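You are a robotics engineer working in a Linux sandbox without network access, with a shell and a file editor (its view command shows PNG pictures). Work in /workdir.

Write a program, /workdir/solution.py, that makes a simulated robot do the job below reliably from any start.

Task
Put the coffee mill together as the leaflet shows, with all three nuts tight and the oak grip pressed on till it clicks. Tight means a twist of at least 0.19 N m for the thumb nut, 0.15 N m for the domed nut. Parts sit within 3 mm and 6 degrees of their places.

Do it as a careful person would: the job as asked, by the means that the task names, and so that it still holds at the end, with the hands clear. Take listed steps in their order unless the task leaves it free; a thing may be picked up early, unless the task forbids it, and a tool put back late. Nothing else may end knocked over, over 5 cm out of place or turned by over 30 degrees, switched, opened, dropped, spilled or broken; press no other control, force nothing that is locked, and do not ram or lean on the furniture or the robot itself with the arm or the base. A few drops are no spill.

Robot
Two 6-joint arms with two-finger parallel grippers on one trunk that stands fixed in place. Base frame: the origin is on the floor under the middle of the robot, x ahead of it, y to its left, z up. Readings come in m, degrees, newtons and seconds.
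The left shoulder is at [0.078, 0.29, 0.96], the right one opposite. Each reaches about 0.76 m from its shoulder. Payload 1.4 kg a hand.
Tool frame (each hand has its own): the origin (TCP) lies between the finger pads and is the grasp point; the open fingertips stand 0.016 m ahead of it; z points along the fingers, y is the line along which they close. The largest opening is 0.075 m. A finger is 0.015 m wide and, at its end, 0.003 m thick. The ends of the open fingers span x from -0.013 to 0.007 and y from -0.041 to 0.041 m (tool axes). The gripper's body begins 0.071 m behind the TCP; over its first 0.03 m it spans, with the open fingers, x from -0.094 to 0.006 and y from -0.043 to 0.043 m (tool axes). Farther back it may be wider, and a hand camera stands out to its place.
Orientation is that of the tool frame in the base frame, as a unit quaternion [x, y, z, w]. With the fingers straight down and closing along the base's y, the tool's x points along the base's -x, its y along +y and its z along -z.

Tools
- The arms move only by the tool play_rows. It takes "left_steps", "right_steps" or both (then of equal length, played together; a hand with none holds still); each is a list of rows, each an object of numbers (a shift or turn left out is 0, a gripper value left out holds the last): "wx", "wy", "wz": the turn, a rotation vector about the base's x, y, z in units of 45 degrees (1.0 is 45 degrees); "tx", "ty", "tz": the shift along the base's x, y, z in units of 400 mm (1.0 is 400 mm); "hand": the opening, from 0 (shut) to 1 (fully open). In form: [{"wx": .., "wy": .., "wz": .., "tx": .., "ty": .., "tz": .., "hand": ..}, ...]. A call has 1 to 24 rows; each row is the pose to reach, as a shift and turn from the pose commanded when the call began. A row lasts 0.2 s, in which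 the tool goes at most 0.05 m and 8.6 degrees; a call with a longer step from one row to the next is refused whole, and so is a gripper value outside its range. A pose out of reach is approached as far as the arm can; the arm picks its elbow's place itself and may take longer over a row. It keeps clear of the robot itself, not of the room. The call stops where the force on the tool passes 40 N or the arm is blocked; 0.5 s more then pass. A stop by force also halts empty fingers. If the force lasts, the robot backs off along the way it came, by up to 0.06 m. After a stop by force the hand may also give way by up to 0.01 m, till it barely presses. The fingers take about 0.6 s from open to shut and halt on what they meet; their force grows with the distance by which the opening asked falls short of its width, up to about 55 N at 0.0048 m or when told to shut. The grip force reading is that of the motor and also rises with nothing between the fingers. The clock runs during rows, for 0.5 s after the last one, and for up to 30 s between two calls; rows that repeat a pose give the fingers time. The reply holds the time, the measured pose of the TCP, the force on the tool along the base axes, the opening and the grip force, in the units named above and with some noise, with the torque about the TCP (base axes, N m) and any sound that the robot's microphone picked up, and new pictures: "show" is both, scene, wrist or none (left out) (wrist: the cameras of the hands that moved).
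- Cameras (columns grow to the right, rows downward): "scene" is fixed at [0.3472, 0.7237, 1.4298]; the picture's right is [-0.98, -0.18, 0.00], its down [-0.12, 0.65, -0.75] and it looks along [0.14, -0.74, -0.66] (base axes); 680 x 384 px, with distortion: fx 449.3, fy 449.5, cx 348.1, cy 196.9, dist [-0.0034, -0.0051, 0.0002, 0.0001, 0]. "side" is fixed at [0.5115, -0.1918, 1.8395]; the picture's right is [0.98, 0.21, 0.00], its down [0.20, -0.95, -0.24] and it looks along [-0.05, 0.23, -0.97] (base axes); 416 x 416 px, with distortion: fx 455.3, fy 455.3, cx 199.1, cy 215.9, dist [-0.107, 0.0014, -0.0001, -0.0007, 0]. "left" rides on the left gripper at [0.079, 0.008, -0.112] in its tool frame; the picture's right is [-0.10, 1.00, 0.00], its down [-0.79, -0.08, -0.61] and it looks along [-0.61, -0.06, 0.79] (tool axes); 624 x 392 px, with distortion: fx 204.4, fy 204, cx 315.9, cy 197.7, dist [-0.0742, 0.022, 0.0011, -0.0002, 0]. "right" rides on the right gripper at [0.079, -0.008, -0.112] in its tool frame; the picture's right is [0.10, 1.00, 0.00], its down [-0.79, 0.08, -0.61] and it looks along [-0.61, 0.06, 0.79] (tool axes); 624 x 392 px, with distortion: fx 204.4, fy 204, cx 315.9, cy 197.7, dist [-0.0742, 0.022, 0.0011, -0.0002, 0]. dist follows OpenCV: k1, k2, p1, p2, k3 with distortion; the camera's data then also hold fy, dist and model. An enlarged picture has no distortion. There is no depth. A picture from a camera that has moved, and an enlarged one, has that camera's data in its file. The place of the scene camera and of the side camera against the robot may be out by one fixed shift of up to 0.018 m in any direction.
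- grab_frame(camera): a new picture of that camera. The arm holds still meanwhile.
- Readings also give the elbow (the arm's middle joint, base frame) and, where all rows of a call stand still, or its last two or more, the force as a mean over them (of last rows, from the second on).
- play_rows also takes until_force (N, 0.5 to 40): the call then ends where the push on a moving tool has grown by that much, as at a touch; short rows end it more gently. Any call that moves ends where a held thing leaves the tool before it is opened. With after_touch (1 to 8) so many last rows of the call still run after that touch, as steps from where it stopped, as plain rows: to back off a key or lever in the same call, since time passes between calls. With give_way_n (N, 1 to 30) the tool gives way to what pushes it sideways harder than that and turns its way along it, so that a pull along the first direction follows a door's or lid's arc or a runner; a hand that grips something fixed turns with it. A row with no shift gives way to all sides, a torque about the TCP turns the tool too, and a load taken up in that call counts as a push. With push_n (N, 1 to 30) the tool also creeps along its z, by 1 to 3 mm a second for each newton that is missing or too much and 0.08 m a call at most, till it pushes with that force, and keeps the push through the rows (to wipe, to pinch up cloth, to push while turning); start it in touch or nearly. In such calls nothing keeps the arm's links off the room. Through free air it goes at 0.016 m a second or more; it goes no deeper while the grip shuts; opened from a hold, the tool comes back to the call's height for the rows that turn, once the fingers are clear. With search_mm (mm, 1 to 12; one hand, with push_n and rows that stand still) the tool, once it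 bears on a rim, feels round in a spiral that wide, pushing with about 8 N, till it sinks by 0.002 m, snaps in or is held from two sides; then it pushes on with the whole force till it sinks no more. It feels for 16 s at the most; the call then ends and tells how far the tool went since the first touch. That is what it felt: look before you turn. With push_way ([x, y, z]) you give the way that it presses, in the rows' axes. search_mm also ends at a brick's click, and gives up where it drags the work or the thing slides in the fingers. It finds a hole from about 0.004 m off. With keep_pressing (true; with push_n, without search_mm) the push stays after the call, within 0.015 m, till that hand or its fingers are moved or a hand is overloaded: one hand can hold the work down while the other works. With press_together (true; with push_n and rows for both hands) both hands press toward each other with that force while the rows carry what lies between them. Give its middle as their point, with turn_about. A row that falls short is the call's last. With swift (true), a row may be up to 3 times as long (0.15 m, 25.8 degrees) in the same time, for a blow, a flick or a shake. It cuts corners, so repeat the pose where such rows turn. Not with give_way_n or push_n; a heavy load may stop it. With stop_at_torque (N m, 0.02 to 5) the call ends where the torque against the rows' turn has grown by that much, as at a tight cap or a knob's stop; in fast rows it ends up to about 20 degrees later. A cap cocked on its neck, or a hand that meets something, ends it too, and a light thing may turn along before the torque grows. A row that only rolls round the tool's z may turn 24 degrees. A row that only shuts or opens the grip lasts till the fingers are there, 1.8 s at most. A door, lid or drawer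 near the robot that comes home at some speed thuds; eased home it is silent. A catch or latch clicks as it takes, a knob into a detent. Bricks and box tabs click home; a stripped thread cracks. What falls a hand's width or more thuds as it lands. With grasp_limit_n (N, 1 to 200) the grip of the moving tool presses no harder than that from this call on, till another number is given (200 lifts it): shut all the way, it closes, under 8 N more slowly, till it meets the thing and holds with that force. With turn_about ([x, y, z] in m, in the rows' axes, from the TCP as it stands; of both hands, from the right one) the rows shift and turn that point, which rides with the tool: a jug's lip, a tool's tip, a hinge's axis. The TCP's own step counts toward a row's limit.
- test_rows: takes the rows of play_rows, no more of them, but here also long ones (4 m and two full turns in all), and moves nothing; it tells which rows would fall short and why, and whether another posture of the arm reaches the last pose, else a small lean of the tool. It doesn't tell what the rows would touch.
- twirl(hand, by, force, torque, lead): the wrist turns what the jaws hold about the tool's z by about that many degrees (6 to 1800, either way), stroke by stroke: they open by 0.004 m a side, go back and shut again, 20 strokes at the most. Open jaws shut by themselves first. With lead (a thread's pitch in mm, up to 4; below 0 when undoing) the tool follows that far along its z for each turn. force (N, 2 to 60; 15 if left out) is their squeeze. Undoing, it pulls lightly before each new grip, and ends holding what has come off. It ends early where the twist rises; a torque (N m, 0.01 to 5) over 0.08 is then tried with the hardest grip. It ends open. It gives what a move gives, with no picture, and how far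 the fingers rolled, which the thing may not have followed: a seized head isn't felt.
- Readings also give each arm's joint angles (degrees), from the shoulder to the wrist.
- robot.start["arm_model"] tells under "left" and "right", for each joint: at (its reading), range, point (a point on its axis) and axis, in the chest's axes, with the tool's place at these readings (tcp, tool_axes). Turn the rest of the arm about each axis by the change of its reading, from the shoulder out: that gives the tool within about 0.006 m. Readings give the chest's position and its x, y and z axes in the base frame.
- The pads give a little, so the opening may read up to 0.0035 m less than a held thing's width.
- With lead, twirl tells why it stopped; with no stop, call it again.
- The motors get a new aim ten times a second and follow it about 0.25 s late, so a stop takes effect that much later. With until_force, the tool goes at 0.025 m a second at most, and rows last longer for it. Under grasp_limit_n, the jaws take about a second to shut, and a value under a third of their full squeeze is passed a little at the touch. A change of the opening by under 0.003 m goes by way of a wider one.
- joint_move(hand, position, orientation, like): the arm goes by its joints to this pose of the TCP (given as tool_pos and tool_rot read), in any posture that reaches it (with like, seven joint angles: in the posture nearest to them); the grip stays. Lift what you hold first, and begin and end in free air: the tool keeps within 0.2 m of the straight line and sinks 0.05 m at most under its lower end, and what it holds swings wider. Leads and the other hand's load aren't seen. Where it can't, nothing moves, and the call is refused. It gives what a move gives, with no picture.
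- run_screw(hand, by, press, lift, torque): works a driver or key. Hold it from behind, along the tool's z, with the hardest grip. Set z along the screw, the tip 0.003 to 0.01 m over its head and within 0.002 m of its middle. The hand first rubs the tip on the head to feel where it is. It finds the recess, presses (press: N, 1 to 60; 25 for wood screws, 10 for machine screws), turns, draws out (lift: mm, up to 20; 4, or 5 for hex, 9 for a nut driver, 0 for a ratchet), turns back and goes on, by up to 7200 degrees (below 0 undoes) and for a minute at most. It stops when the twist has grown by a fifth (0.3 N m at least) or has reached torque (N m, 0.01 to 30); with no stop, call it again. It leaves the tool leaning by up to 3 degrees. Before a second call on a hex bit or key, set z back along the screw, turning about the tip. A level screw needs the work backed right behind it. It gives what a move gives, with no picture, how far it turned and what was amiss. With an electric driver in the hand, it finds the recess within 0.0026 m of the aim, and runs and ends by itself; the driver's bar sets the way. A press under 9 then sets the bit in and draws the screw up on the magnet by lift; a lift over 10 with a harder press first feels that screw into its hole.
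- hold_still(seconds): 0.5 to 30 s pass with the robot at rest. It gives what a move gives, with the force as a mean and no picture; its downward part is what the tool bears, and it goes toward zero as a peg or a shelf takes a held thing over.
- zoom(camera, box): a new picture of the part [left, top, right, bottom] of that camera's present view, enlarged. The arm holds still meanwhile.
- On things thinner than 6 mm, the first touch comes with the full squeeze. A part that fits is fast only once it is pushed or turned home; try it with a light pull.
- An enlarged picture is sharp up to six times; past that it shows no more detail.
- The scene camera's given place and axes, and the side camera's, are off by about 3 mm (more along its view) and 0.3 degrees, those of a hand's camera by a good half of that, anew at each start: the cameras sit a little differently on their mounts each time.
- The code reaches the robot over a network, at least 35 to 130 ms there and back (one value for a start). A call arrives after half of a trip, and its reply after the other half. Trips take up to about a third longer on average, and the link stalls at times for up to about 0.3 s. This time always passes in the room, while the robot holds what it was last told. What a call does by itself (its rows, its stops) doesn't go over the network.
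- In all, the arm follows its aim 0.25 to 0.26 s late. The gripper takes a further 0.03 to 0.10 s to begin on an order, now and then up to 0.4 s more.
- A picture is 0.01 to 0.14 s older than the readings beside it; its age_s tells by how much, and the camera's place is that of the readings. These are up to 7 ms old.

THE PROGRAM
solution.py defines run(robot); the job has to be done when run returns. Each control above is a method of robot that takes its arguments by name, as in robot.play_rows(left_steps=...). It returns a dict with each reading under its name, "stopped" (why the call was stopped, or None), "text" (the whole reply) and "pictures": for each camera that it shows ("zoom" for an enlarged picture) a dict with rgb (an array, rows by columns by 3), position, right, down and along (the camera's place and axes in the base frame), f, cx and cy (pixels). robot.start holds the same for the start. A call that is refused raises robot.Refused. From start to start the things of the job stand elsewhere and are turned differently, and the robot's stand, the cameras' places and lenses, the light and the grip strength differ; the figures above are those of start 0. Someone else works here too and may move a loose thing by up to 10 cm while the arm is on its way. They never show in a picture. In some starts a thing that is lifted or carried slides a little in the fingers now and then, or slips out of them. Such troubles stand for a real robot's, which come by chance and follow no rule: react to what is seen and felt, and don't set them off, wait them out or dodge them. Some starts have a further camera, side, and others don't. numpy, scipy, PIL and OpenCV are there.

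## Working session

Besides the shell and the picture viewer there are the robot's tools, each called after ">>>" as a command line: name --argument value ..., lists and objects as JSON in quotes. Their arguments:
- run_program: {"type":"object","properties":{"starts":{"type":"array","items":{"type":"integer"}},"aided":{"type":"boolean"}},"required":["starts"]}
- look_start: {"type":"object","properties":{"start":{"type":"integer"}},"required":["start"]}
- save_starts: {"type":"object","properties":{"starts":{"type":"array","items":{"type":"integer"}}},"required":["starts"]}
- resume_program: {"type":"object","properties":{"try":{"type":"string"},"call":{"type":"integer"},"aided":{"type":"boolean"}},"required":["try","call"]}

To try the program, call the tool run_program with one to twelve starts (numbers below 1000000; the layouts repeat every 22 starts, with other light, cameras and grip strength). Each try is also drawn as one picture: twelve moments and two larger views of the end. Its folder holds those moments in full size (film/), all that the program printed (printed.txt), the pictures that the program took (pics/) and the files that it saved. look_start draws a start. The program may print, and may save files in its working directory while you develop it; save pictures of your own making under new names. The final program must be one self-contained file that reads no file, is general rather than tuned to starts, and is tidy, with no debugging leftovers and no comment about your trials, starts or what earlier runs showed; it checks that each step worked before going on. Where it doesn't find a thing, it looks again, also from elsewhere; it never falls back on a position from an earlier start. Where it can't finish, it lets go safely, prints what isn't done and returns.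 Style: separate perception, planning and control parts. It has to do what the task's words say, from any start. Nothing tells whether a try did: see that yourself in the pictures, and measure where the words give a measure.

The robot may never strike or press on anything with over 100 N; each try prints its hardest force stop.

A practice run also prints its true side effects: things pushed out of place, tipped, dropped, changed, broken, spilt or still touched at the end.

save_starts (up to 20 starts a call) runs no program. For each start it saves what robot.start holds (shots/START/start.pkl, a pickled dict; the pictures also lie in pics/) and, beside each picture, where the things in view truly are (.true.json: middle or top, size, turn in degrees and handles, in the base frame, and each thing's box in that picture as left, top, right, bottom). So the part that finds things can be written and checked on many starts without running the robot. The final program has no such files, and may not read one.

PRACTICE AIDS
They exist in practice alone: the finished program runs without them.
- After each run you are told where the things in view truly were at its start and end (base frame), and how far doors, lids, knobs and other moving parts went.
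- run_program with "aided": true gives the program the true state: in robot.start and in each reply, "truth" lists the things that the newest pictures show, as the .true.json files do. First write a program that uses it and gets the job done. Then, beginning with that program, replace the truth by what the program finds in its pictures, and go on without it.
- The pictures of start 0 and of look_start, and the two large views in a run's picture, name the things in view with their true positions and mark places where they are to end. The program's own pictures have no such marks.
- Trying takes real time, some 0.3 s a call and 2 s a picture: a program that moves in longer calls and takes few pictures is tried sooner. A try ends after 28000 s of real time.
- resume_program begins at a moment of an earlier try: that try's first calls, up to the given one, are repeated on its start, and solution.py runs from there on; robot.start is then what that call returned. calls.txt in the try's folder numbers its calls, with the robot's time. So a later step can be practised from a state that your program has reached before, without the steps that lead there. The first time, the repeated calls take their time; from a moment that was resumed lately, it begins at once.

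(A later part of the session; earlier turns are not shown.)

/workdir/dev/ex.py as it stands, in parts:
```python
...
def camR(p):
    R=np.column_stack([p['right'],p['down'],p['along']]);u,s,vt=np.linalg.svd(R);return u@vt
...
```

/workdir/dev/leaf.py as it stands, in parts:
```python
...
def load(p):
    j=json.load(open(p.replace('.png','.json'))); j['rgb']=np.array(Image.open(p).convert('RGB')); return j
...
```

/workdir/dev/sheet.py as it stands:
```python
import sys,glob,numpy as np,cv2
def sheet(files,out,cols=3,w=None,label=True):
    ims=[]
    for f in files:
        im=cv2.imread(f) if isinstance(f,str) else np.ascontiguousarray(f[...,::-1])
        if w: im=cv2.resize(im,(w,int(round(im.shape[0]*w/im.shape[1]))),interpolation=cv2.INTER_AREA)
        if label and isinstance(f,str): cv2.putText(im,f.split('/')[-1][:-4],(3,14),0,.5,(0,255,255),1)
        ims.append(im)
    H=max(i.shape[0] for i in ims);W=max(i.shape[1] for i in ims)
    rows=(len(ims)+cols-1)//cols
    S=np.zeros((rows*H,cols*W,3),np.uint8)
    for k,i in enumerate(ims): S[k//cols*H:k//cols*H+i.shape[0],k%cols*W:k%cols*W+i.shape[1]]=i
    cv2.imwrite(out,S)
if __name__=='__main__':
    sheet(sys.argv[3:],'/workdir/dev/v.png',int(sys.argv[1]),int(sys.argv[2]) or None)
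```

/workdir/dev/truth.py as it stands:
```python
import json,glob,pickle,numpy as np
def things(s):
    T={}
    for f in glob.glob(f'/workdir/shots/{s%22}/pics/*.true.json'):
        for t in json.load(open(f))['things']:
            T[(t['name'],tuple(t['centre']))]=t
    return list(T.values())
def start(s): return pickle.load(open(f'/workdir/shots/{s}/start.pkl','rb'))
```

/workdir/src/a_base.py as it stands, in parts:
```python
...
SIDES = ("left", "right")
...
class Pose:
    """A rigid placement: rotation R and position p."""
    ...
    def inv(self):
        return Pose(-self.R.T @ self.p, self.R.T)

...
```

View /workdir/dev/v.png

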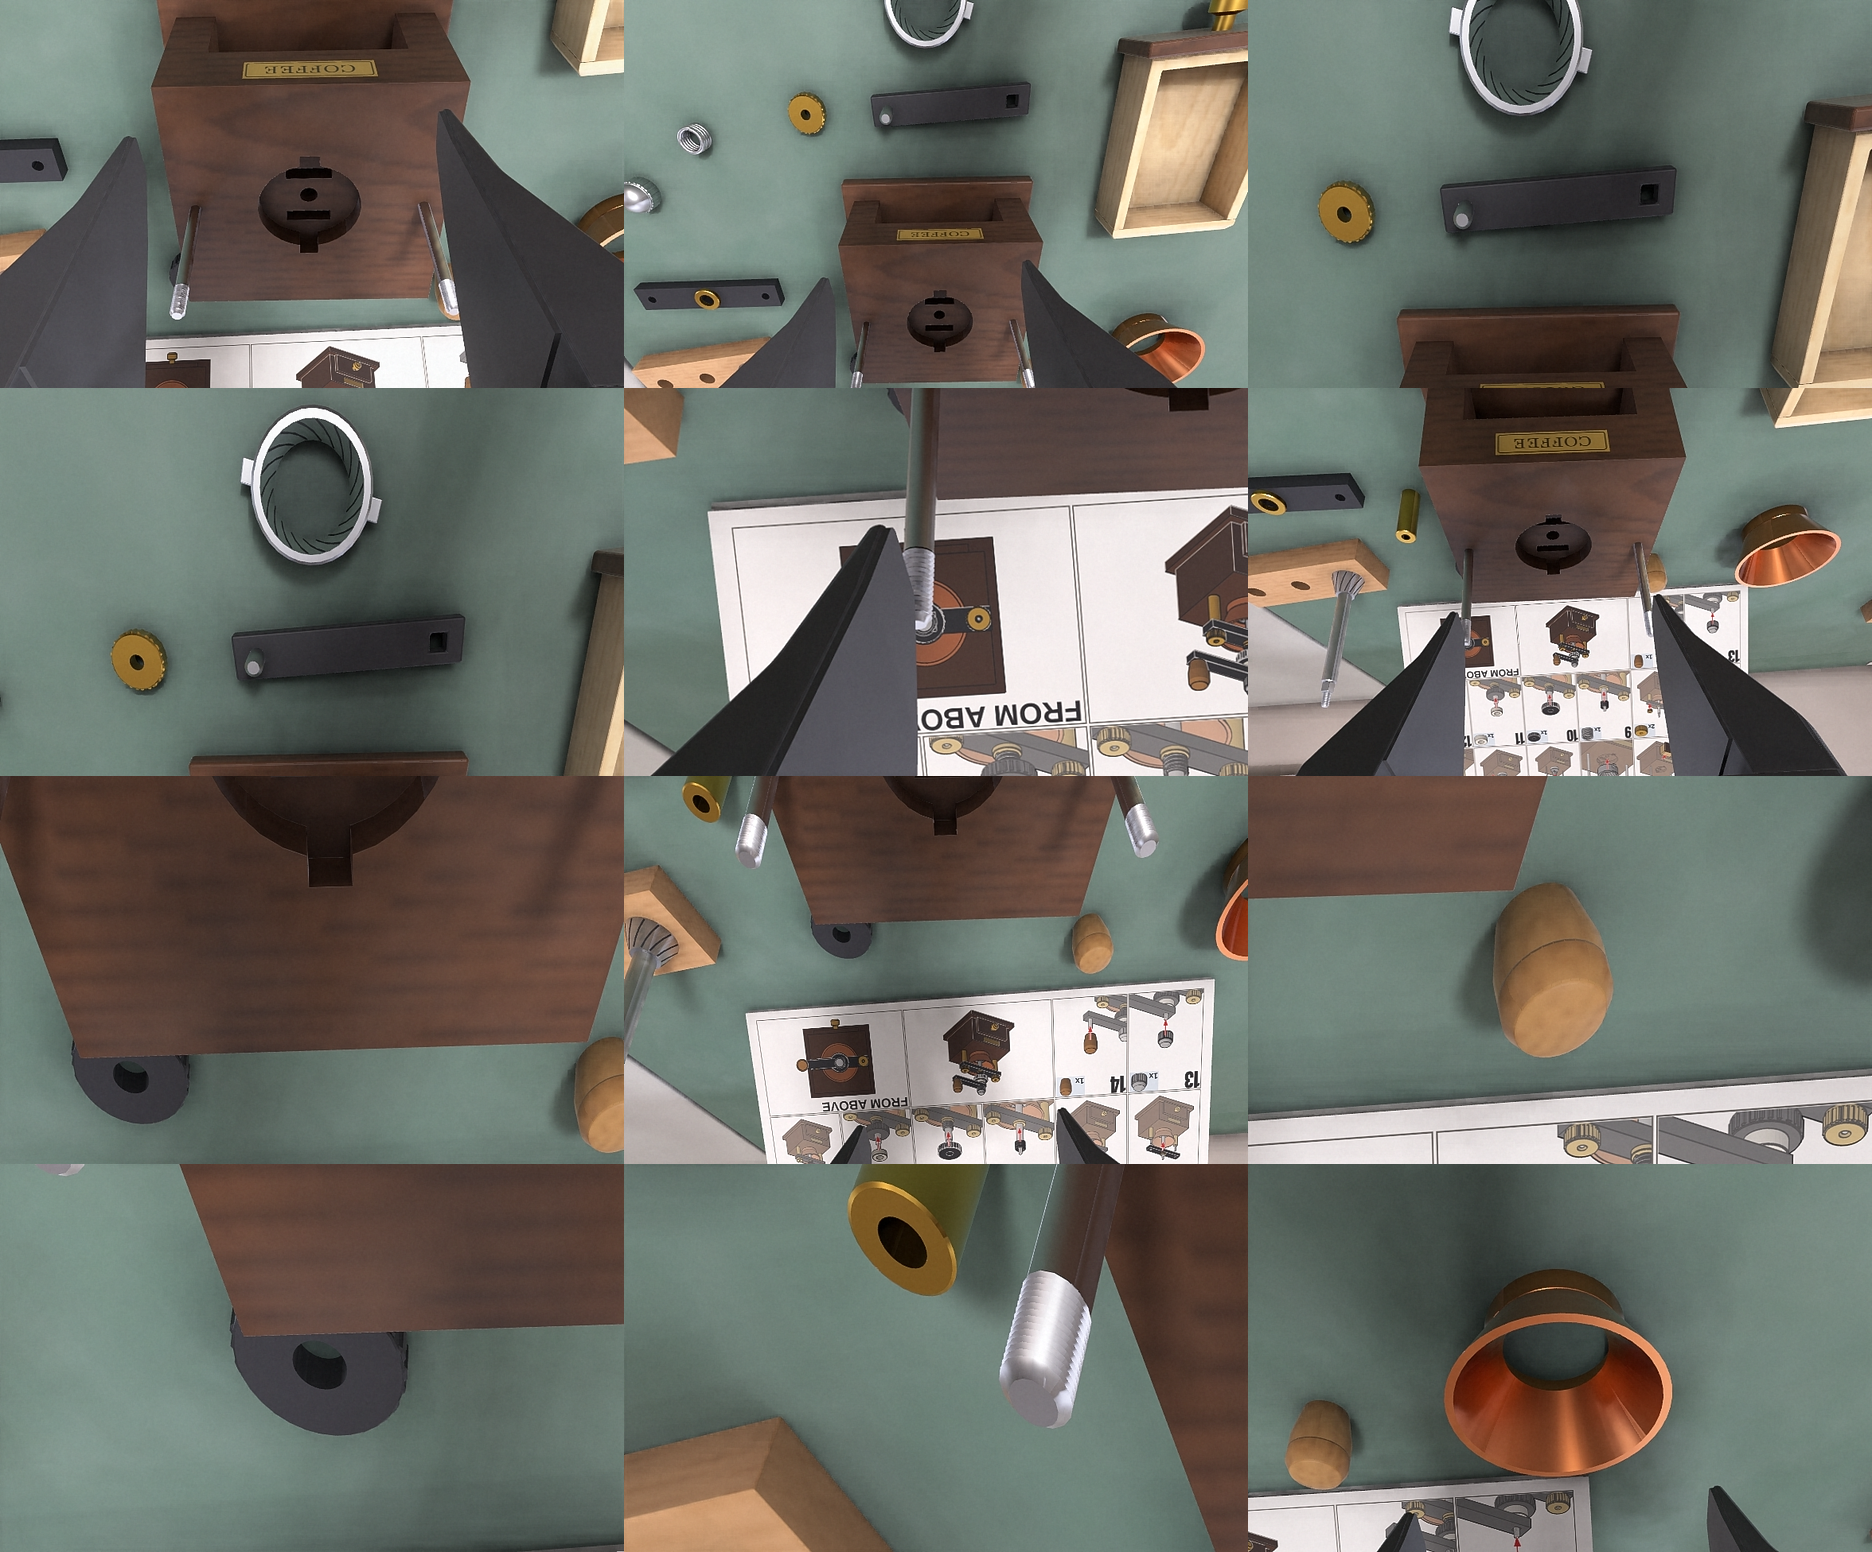

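View /workdir/dev/v2.png

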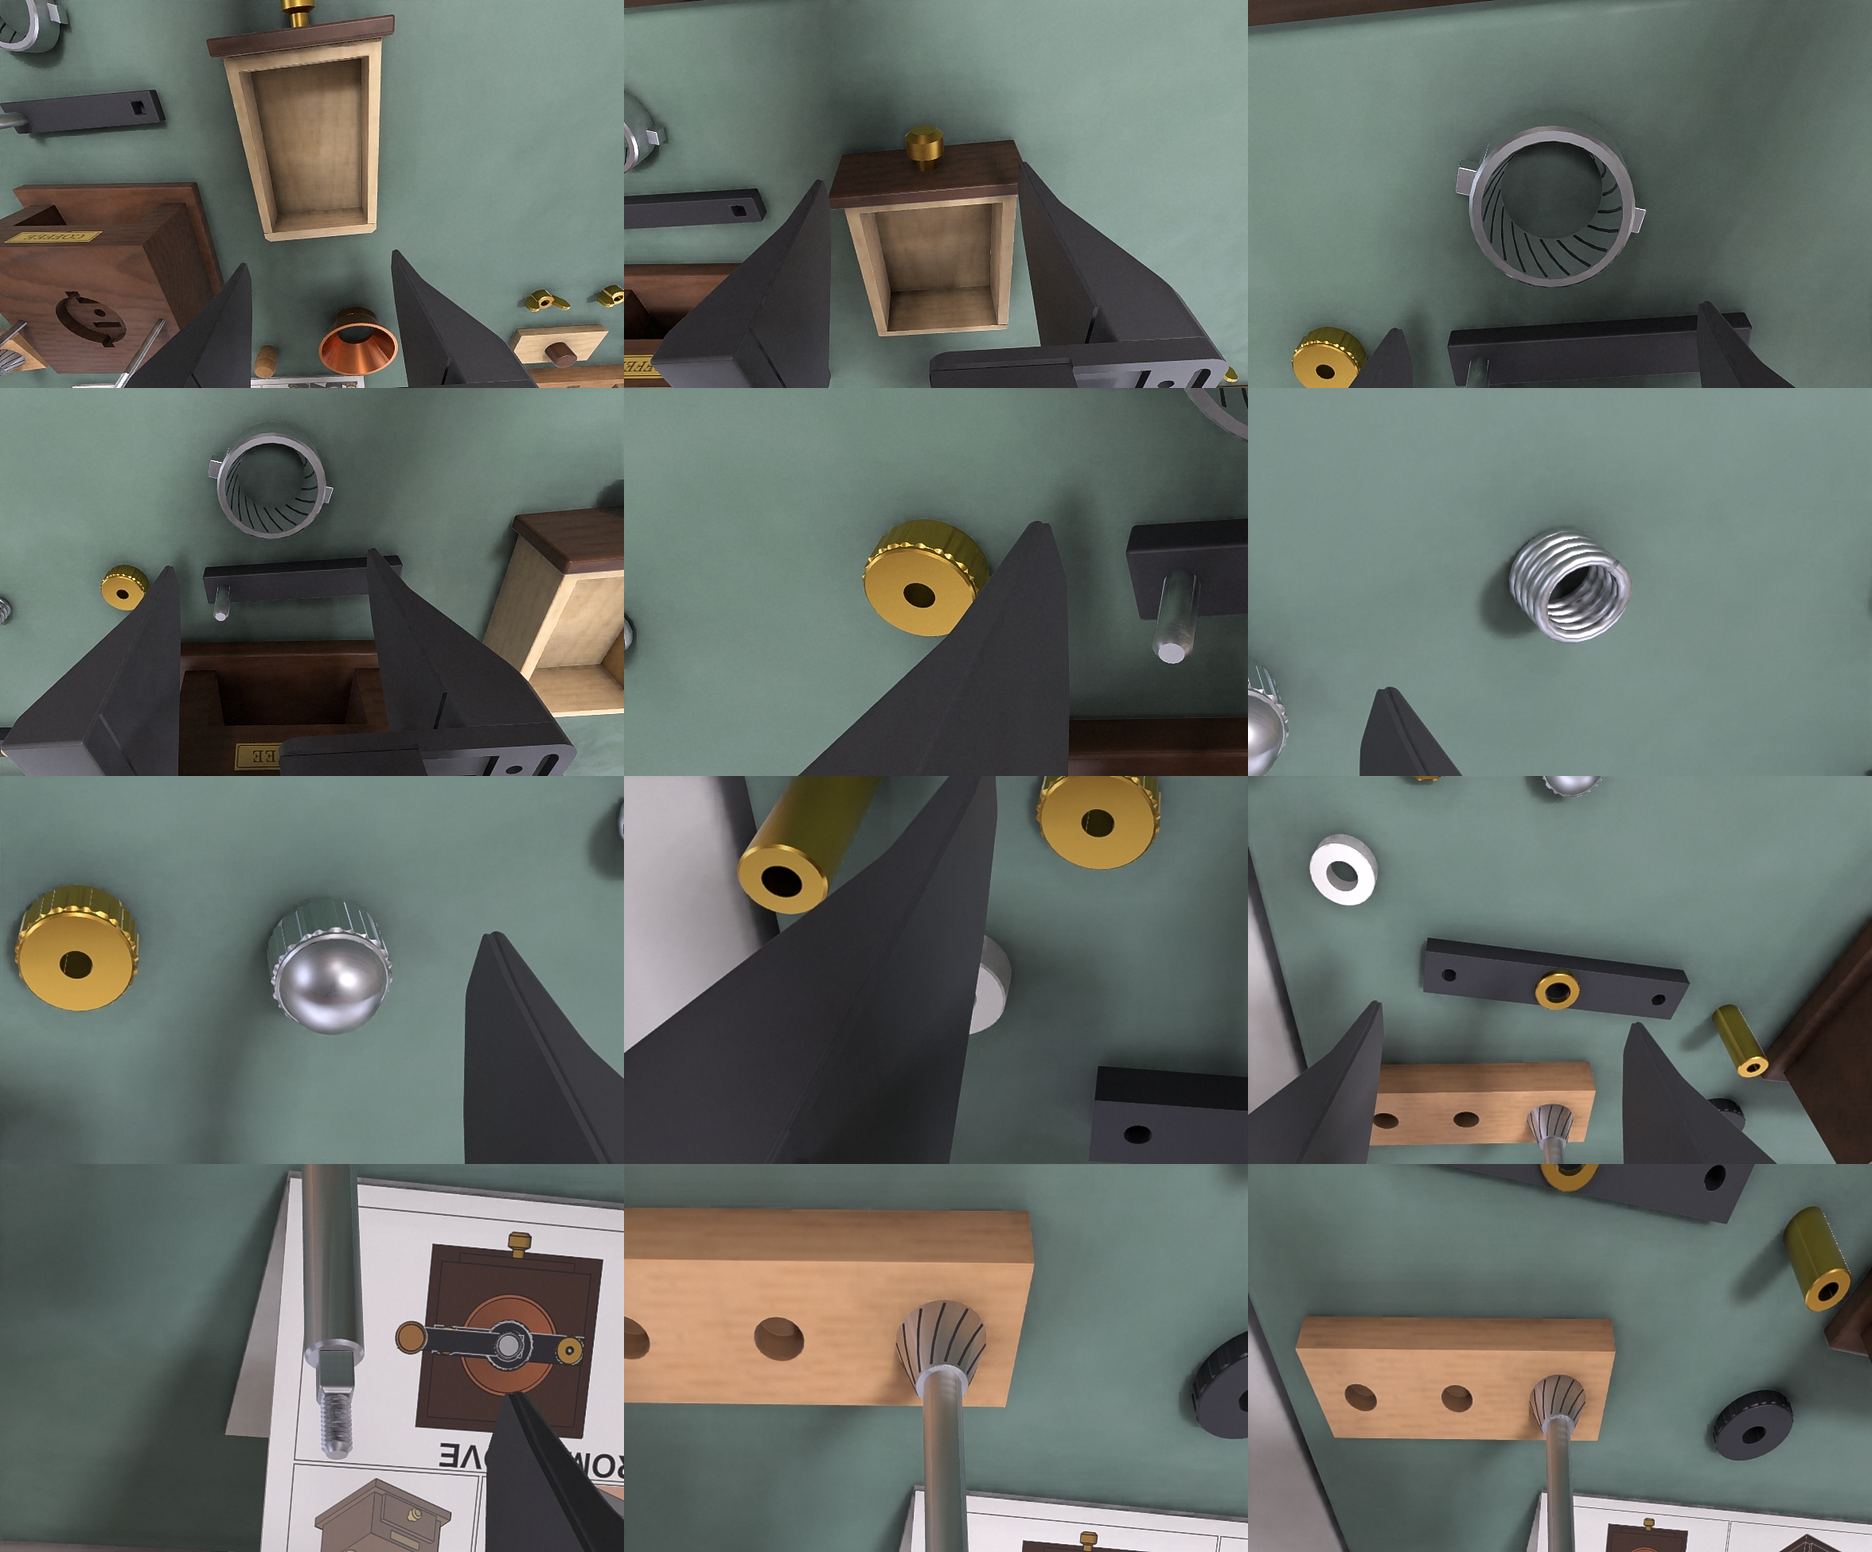

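```bash
cd /workdir; python3 -c "
import sys,pickle; sys.path[:0]=['dev']
from sheet import sheet
import cv2
d=pickle.load(open('runs/011_start0/d.pkl','rb'))
own=[x for x in d if x[0]=='own']
print([(x[3],x[1]['f'],x[1]['cx'],x[1]['cy'],x[1]['rgb'].shape) for x in own])
sc=[x for x in d if x[0]=='scene']
sheet([cv2.resize(own[i][1]['rgb'],None,fx=1.5,fy=1.5,interpolation=cv2.INTER_CUBIC) for i in (0,5)]+[cv2.resize(sc[i][1]['rgb'],None,fx=1.38,fy=1.38,interpolation=cv2.INTER_CUBIC) for i in (0,1,3,4)],'dev/v.png',2)
"
python3 -c "
import sys; sys.path[:0]=['/workdir/dev']
from truth import *
for s in range(22):
    T={t['name']:t for t in things(s)}
    b=T['mill box'];d=T.get('grounds drawer',dict(centre=[0,0],yaw=0))
    db=[np.hypot(b['centre'][0]-.06,b['centre'][1]-y) for y in(.3,-.3)];dd=[np.hypot(d['centre'][0]-.06,d['centre'][1]-y) for y in(.3,-.3)]
    print(s,b['centre'][:2],b['yaw'],np.round(db,2),'| drawer',d['centre'][:2],d['yaw'],np.round(dd,2),'|',T.get('iron bridge',{}).get('yaw'),T.get('iron crank',{}).get('yaw'),len(things(s)))
"
```

```text
[(0.075, 384.3, 311.5, 153.7, (388, 624, 3)), (0.075, 384.3, 311.5, 153.7, (388, 624, 3)), (0.0, 384.3, 311.5, 153.7, (388, 624, 3)), (0.075, 384.3, 311.5, 153.7, (388, 624, 3)), (0.0, 384.3, 311.5, 153.7, (388, 624, 3)), (0.022, 384.3, 311.5, 153.7, (388, 624, 3))]
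0 [0.532, 0.122] -94.0 [0.5  0.63] | drawer [0.43, 0.301] -89.0 [0.37 0.71] | -93.0 -91.0 16
1 [0.545, 0.177] 95.0 [0.5  0.68] | drawer [0.364, 0.328] -96.0 [0.31 0.7 ] | 164.0 -77.0 16
2 [0.488, 0.045] 11.0 [0.5  0.55] | drawer [0.372, 0.254] -114.0 [0.32 0.64] | -98.0 0.0 16
3 [0.386, 0.197] -50.0 [0.34 0.59] | drawer [0.222, 0.277] -42.0 [0.16 0.6 ] | 42.0 27.0 16
4 [0.451, 0.144] -89.0 [0.42 0.59] | drawer [0.352, 0.293] -87.0 [0.29 0.66] | -150.0 -106.0 16
5 [0.479, 0.268] 136.0 [0.42 0.71] | drawer [0.235, 0.313] -50.0 [0.18 0.64] | 77.0 60.0 16
6 [0.494, 0.085] -41.0 [0.48 0.58] | drawer [0.276, 0.138] -21.0 [0.27 0.49] | 31.0 166.0 16
7 [0.505, -0.213] -89.0 [0.68 0.45] | drawer [0.323, 0.012] -89.0 [0.39 0.41] | -87.0 133.0 16
8 [0.507, 0.06] -90.0 [0.51 0.57] | drawer [0.396, 0.28] -100.0 [0.34 0.67] | -128.0 -154.0 16
9 [0.51, 0.056] -86.0 [0.51 0.57] | drawer [0.362, 0.229] -107.0 [0.31 0.61] | 48.0 29.0 16
10 [0.497, 0.045] -98.0 [0.51 0.56] | drawer [0.362, 0.264] -83.0 [0.3  0.64] | -87.0 136.0 16
11 [0.525, 0.034] 177.0 [0.54 0.57] | drawer [0.485, 0.304] -86.0 [0.43 0.74] | 67.0 103.0 16
12 [0.457, 0.166] 137.0 [0.42 0.61] | drawer [0.256, 0.111] -44.0 [0.27 0.46] | -71.0 122.0 16
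13 [0.422, 0.17] -44.0 [0.38 0.59] | drawer [0.252, 0.25] -47.0 [0.2  0.58] | -61.0 141.0 16
14 [0.507, 0.06] -90.0 [0.51 0.57] | drawer [0.347, 0.234] -88.0 [0.29 0.61] | -172.0 94.0 16
15 [0.507, 0.06] -90.0 [0.51 0.57] | drawer [0.391, 0.271] -105.0 [0.33 0.66] | -60.0 -92.0 16
16 [0.572, 0.102] 52.0 [0.55 0.65] | drawer [0.361, 0.273] -96.0 [0.3  0.65] | -70.0 -56.0 16
17 [0.458, 0.122] -47.0 [0.44 0.58] | drawer [0.246, 0.214] -62.0 [0.2  0.55] | 13.0 135.0 16
18 [0.562, 0.074] -100.0 [0.55 0.63] | drawer [0.459, 0.273] -108.0 [0.4 0.7] | 81.0 -89.0 16
19 [0.439, 0.154] -46.0 [0.41 0.59] | drawer [0.253, 0.237] -37.0 [0.2  0.57] | -43.0 124.0 16
20 [0.423, 0.115] 133.0 [0.41 0.55] | drawer [0.219, 0.134] -50.0 [0.23 0.46] | 6.0 -72.0 16
21 [0.542, -0.187] -46.0 [0.69 0.5 ] | drawer [0.309, -0.05] -80.0 [0.43 0.35] | 54.0 177.0 16
```

View /workdir/dev/v.png

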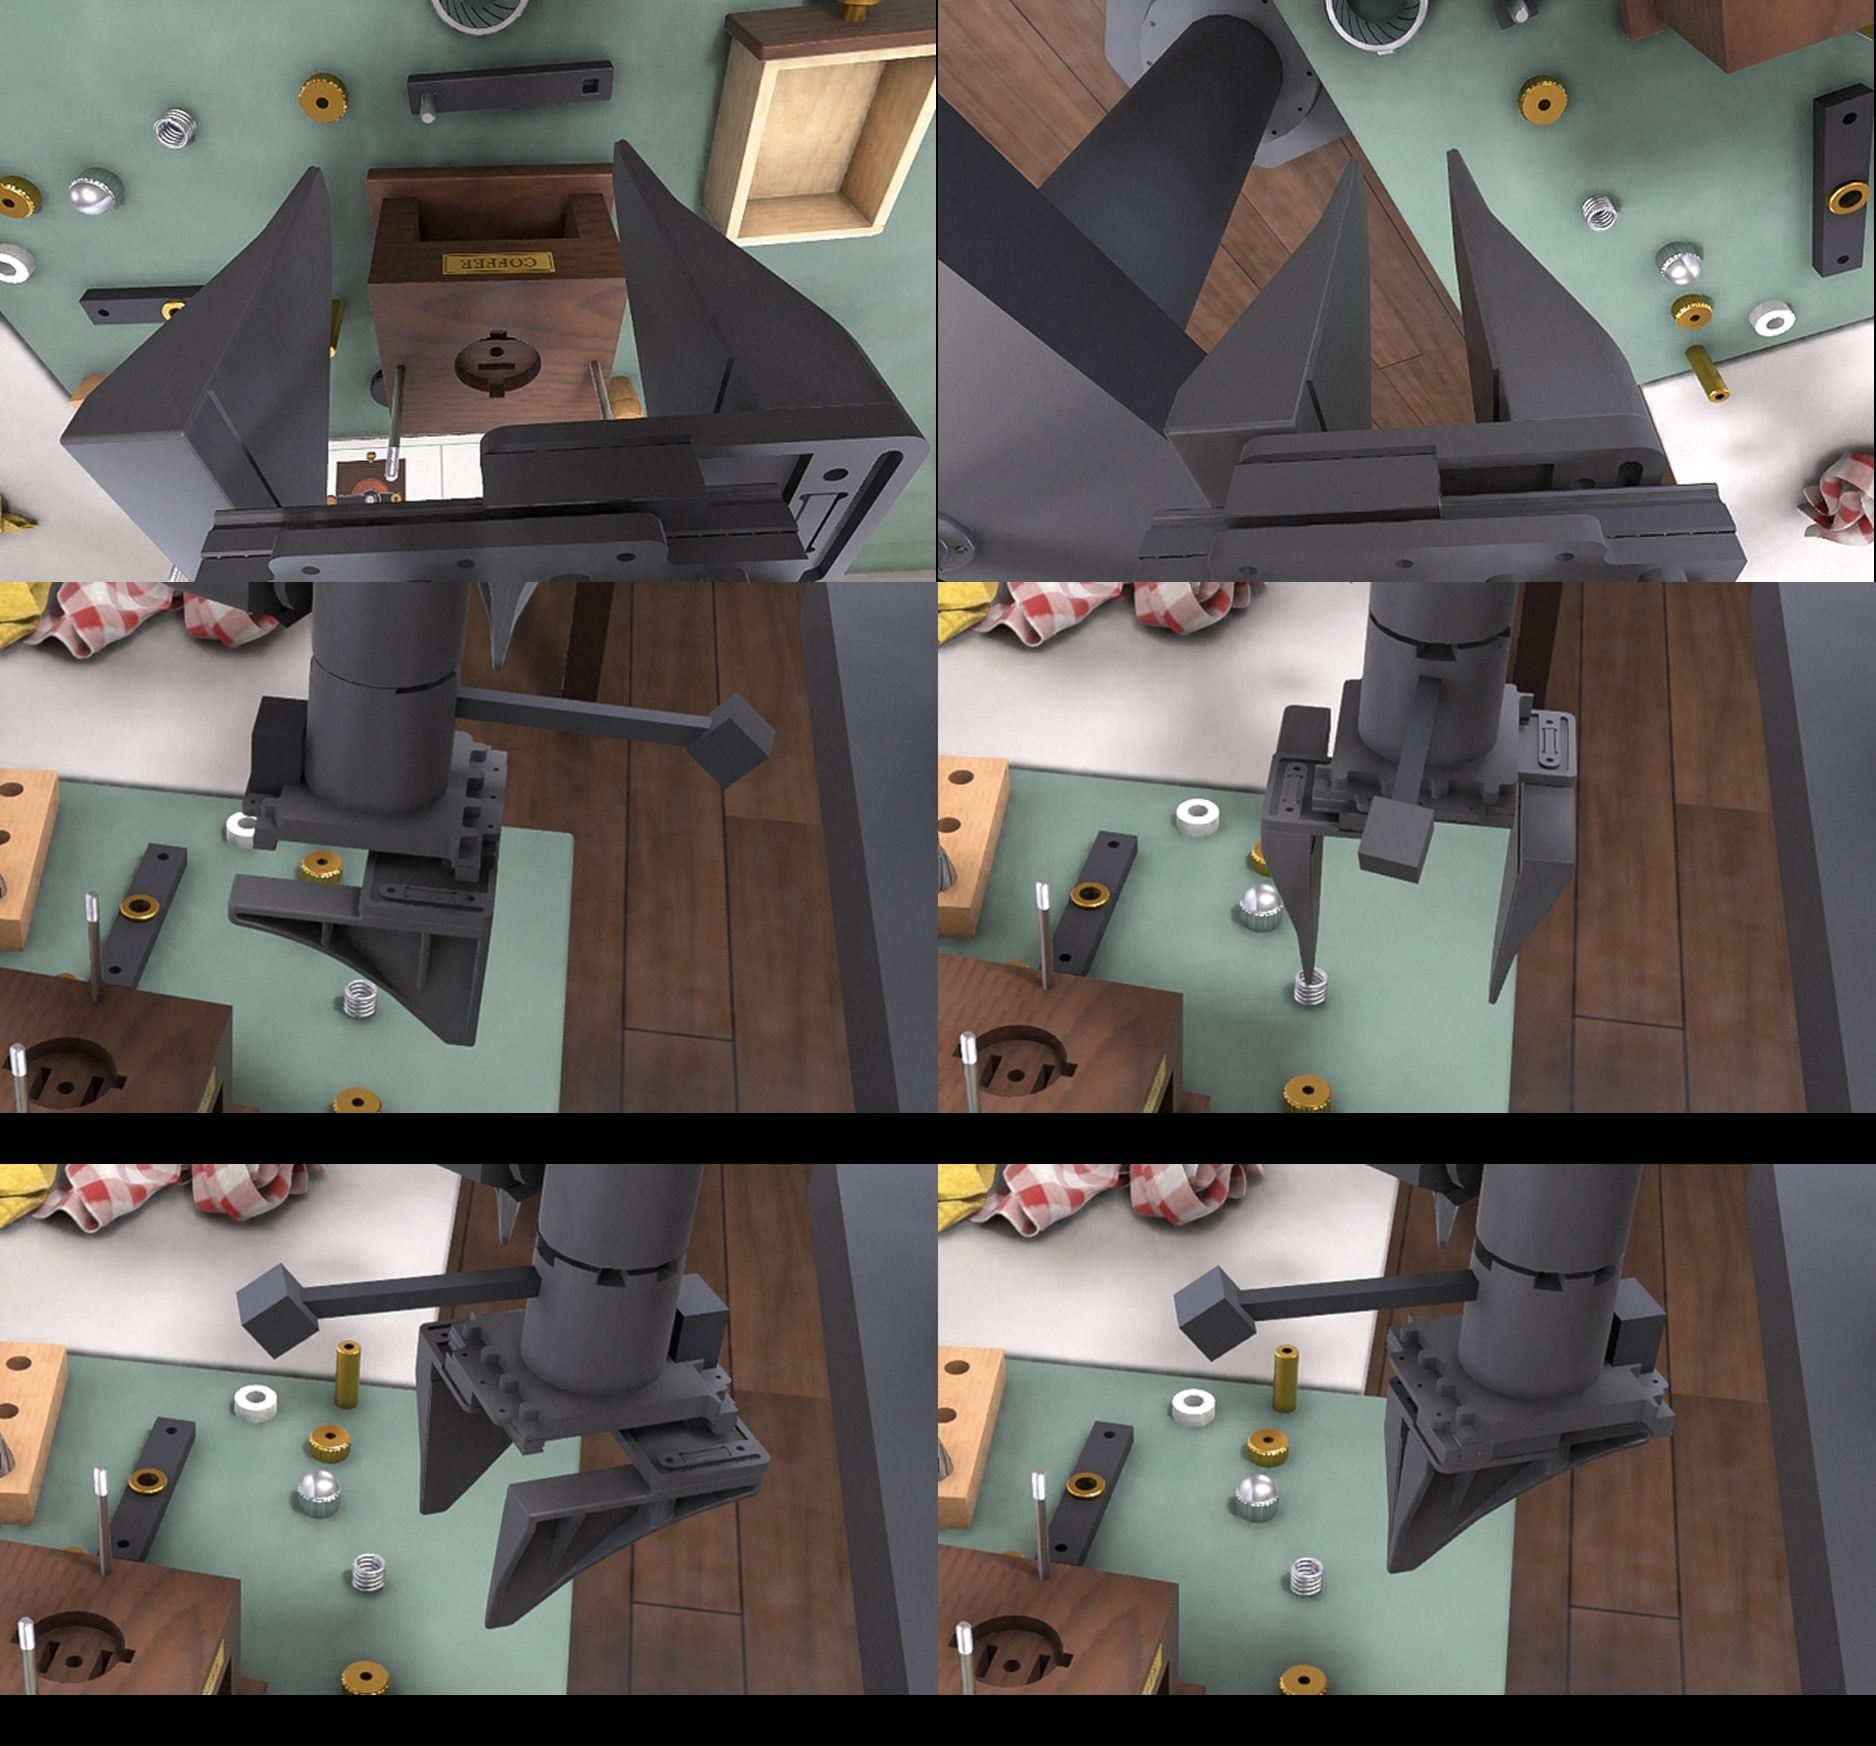

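```bash
cd /workdir; cat > dev/fing.py <<'EOF'
import sys,pickle; sys.path[:0]=['/workdir/dev','/workdir/src']
from a_base import *
from ex import camR
import truth
np.set_printoptions(precision=4,suppress=True)
st=truth.start(0)
for side in SIDES:
    p=st['pictures'][side];T=Pose(st[side+'_tool_pos'],Rotation.from_quat(st[side+'_tool_rot']).as_matrix())
    M=T.inv()@Pose(p['position'],camR(p));print(side,M.p,M.R.T)
    if side=='left':ML=M
f,cx,cy=576.45,467.5,230.8
def tri(a,b):
    r=[ML.R@np.array([(u-cx)/f,(v-cy)/f,1]) for u,v in(a,b)]
    A=np.array([r[0],-r[1]]).T;s=np.sign(r[0][1])
    t=np.linalg.lstsq(A,np.array([0,s*.0265,0]),rcond=None)[0]
    return (ML.p+r[0]*t[0])*1e3
for n,a,b in(('tipL',(316,167),(416,158)),('tipR',(621,141),(516,150)),('innerL',(186,433),(359,428)),('outerL',(62,438),(231,433)),('kinkL',(272,226),(384,217)),('kinkR',(664,203),(553,213)),('outR',(838,320),(680,345)),('plateR',(928,440),(726,455)),('plateR2',(483,432),(305,440))):
    print(n,tri(a,b))
def onplane(a,y):
    r=ML.R@np.array([(a[0]-cx)/f,(a[1]-cy)/f,1]);return (ML.p+r*(y-ML.p[1])/r[1])*1e3
for a in((320,170),(331,225),(331,300),(328,490),(311,172),(272,250),(210,392)): print(a,onplane(a,-.0375))
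for a in((615,147),(617,220),(630,340),(645,415),(627,143),(731,358)): print(a,onplane(a,.0375))
EOF
python3 dev/fing.py; cat dev/sfm.py | head -60
```

```text
left [ 0.0792  0.0075 -0.1119] [[-0.0976  0.9952  0.0006]
 [-0.7862 -0.0767 -0.6132]
 [-0.6102 -0.0604  0.7899]]
right [ 0.0795 -0.0081 -0.1123] [[ 0.0981  0.9952  0.0011]
 [-0.7862  0.0782 -0.613 ]
 [-0.6102  0.0593  0.7901]]
tipL [  3.9641 -39.8806  17.7133]
tipR [ 4.3987 39.0102 16.9737]
innerL [  6.3926 -42.2719 -62.0349]
outerL [  7.0612 -61.4497 -62.1199]
kinkL [  2.3988 -45.9549  -4.9721]
kinkR [-4.4437 46.5016  1.2605]
outR [  2.7018  62.0841 -44.9909]
plateR [  4.2661  61.863  -68.218 ]
plateR2 [ 153.5997   12.5547 -160.2316]
(320, 170) [  5.53   -37.5     13.3417]
(331, 225) [ -9.094  -37.5      9.3791]
(331, 300) [-21.2839 -37.5     -6.3469]
(328, 490) [-46.8254 -37.5    -43.0138]
(311, 172) [  8.9679 -37.5      6.9101]
(272, 250) [ 11.3802 -37.5    -25.4759]
(210, 392) [ 11.9417 -37.5    -59.0711]
(615, 147) [ 3.068  37.5    16.5296]
(617, 220) [-14.3778  37.5      8.8704]
(630, 340) [-35.6414  37.5    -13.5535]
(645, 415) [-41.5967  37.5    -31.4206]
(627, 143) [10.6533 37.5     5.0556]
(731, 358) [ 13.3278  37.5    -59.8572]
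import sys,pickle,cv2,numpy as np
from scipy.spatial.transform import Rotation as Rot
from scipy.optimize import least_squares
import scipy.sparse as sp, scipy.sparse.linalg as spl
np.set_printoptions(precision=2,suppress=True,linewidth=170)
def K(p): return np.array([[p['f'],0,p['cx']],[0,p.get('fy',p['f']),p['cy']],[0,0,1]])
def camR(p):
    R=np.column_stack([p['right'],p['down'],p['along']]);u,s,vt=np.linalg.svd(R);return u@vt
def sfm(pics):
    sift=cv2.SIFT_create(contrastThreshold=.02)
    mask=np.full((392,624),255,np.uint8)
    cv2.fillPoly(mask,[np.array([[255,165],[275,165],[275,285],[310,285],[312,258],[362,258],[362,158],[382,158],[480,260],[475,300],[438,345],[402,392],[255,392],[210,335],[168,270]])],0)
    F=[]
    for p in pics:
        g=cv2.cvtColor(p['rgb'],cv2.COLOR_RGB2GRAY)
        kp,de=sift.detectAndCompute(g,mask)
        uv=np.array([k.pt for k in kp])-0.25
        n=cv2.undistortPoints(uv[:,None],K(p),np.array(p['dist'],float))[:,0]
        F.append((n,de))
    N=len(pics);bf=cv2.BFMatcher()
    par={}
    def find(a):
        while par.setdefault(a,a)!=a: a=par[a]
        return a
    for i in range(N):
        for j in range(i+1,N):
            m=[a for a,b in bf.knnMatch(F[i][1],F[j][1],k=2) if a.distance<.7*b.distance]
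            if len(m)<15: continue
            a=np.array([x.queryIdx for x in m]);b=np.array([x.trainIdx for x in m])
            E,inl=cv2.findEssentialMat(F[i][0][a],F[j][0][b],np.eye(3),cv2.RANSAC,.999,1/204)
            if inl is None or inl.sum()<12: continue
            for x,y in zip(a[inl[:,0]>0],b[inl[:,0]>0]): par[find((i,x))]=find((j,y))
    tr={}
    for k in list(par): tr.setdefault(find(k),[]).append(k)
    R=np.array([camR(p) for p in pics]);C=np.array([p['position'] for p in pics]);R0=R.copy();C0=C.copy()
    X=[];obs=[]
    for t in tr.values():
        if len(t)<4 or len({i for i,_ in t})<len(t): continue
        A=np.zeros((3,3));b=np.zeros(3)
        if np.ptp(C[[i for i,_ in t]],axis=0).max()<.08: continue
        for i,k in t:
            d=R[i]@np.r_[F[i][0][k],1];d/=np.linalg.norm(d);P=np.eye(3)-np.outer(d,d);A+=P;b+=P@C[i]
        x=np.linalg.solve(A+1e-9*np.eye(3),b)
        z=[(R[i].T@(x-C[i]))[2] for i,_ in t]
        if min(z)<.08 or max(z)>2: continue
        for i,k in t: obs.append((i,len(X),*F[i][0][k]))
        X.append(x)
    X=np.array(X);obs=np.array(obs);ci=obs[:,0].astype(int);pi=obs[:,1].astype(int);uv=obs[:,2:];M=len(obs)
    for it in range(60):
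        d=X[pi]-C[ci];c=np.einsum('nji,nj->ni',R[ci],d);z=np.maximum(c[:,2],.02)
        r=(c[:,:2]/z[:,None]-uv)*204
        Jc=np.zeros((M,2,3));Jc[:,0,0]=Jc[:,1,1]=204/z;Jc[:,:,2]=-204*c[:,:2]/z[:,None]**2
        Jx=np.einsum('nij,nkj->nik',Jc,R[ci]);Jw=np.cross(Jx,d[:,None,:])
        s=max(.4,10*.8**it);w=1/np.sqrt(1+(r**2).sum(1)/s**2)/.3
        J=np.concatenate([Jw,-Jx,Jx],2)*w[:,None,None]
        cols=np.concatenate([ci[:,None]*6+np.arange(6),N*6+pi[:,None]*3+np.arange(3)],1)
        Js=sp.csr_matrix((J.ravel(),(np.repeat(np.arange(2*M),9),np.repeat(cols[:,None],2,1).ravel())),shape=(2*M,6*N+3*len(X)))
        pw=np.r_[np.tile([1/.3**2]*3+[1/.01**2]*3,N),np.zeros(3*len(X))]
        pr=np.r_[np.hstack([Rot.from_matrix(R@R0.transpose(0,2,1)).as_rotvec(),C-C0]).ravel(),np.zeros(3*len(X))]
        H=Js.T@Js+sp.diags(pw+100);g=Js.T@(r*w[:,None]).ravel()+pw*pr
```

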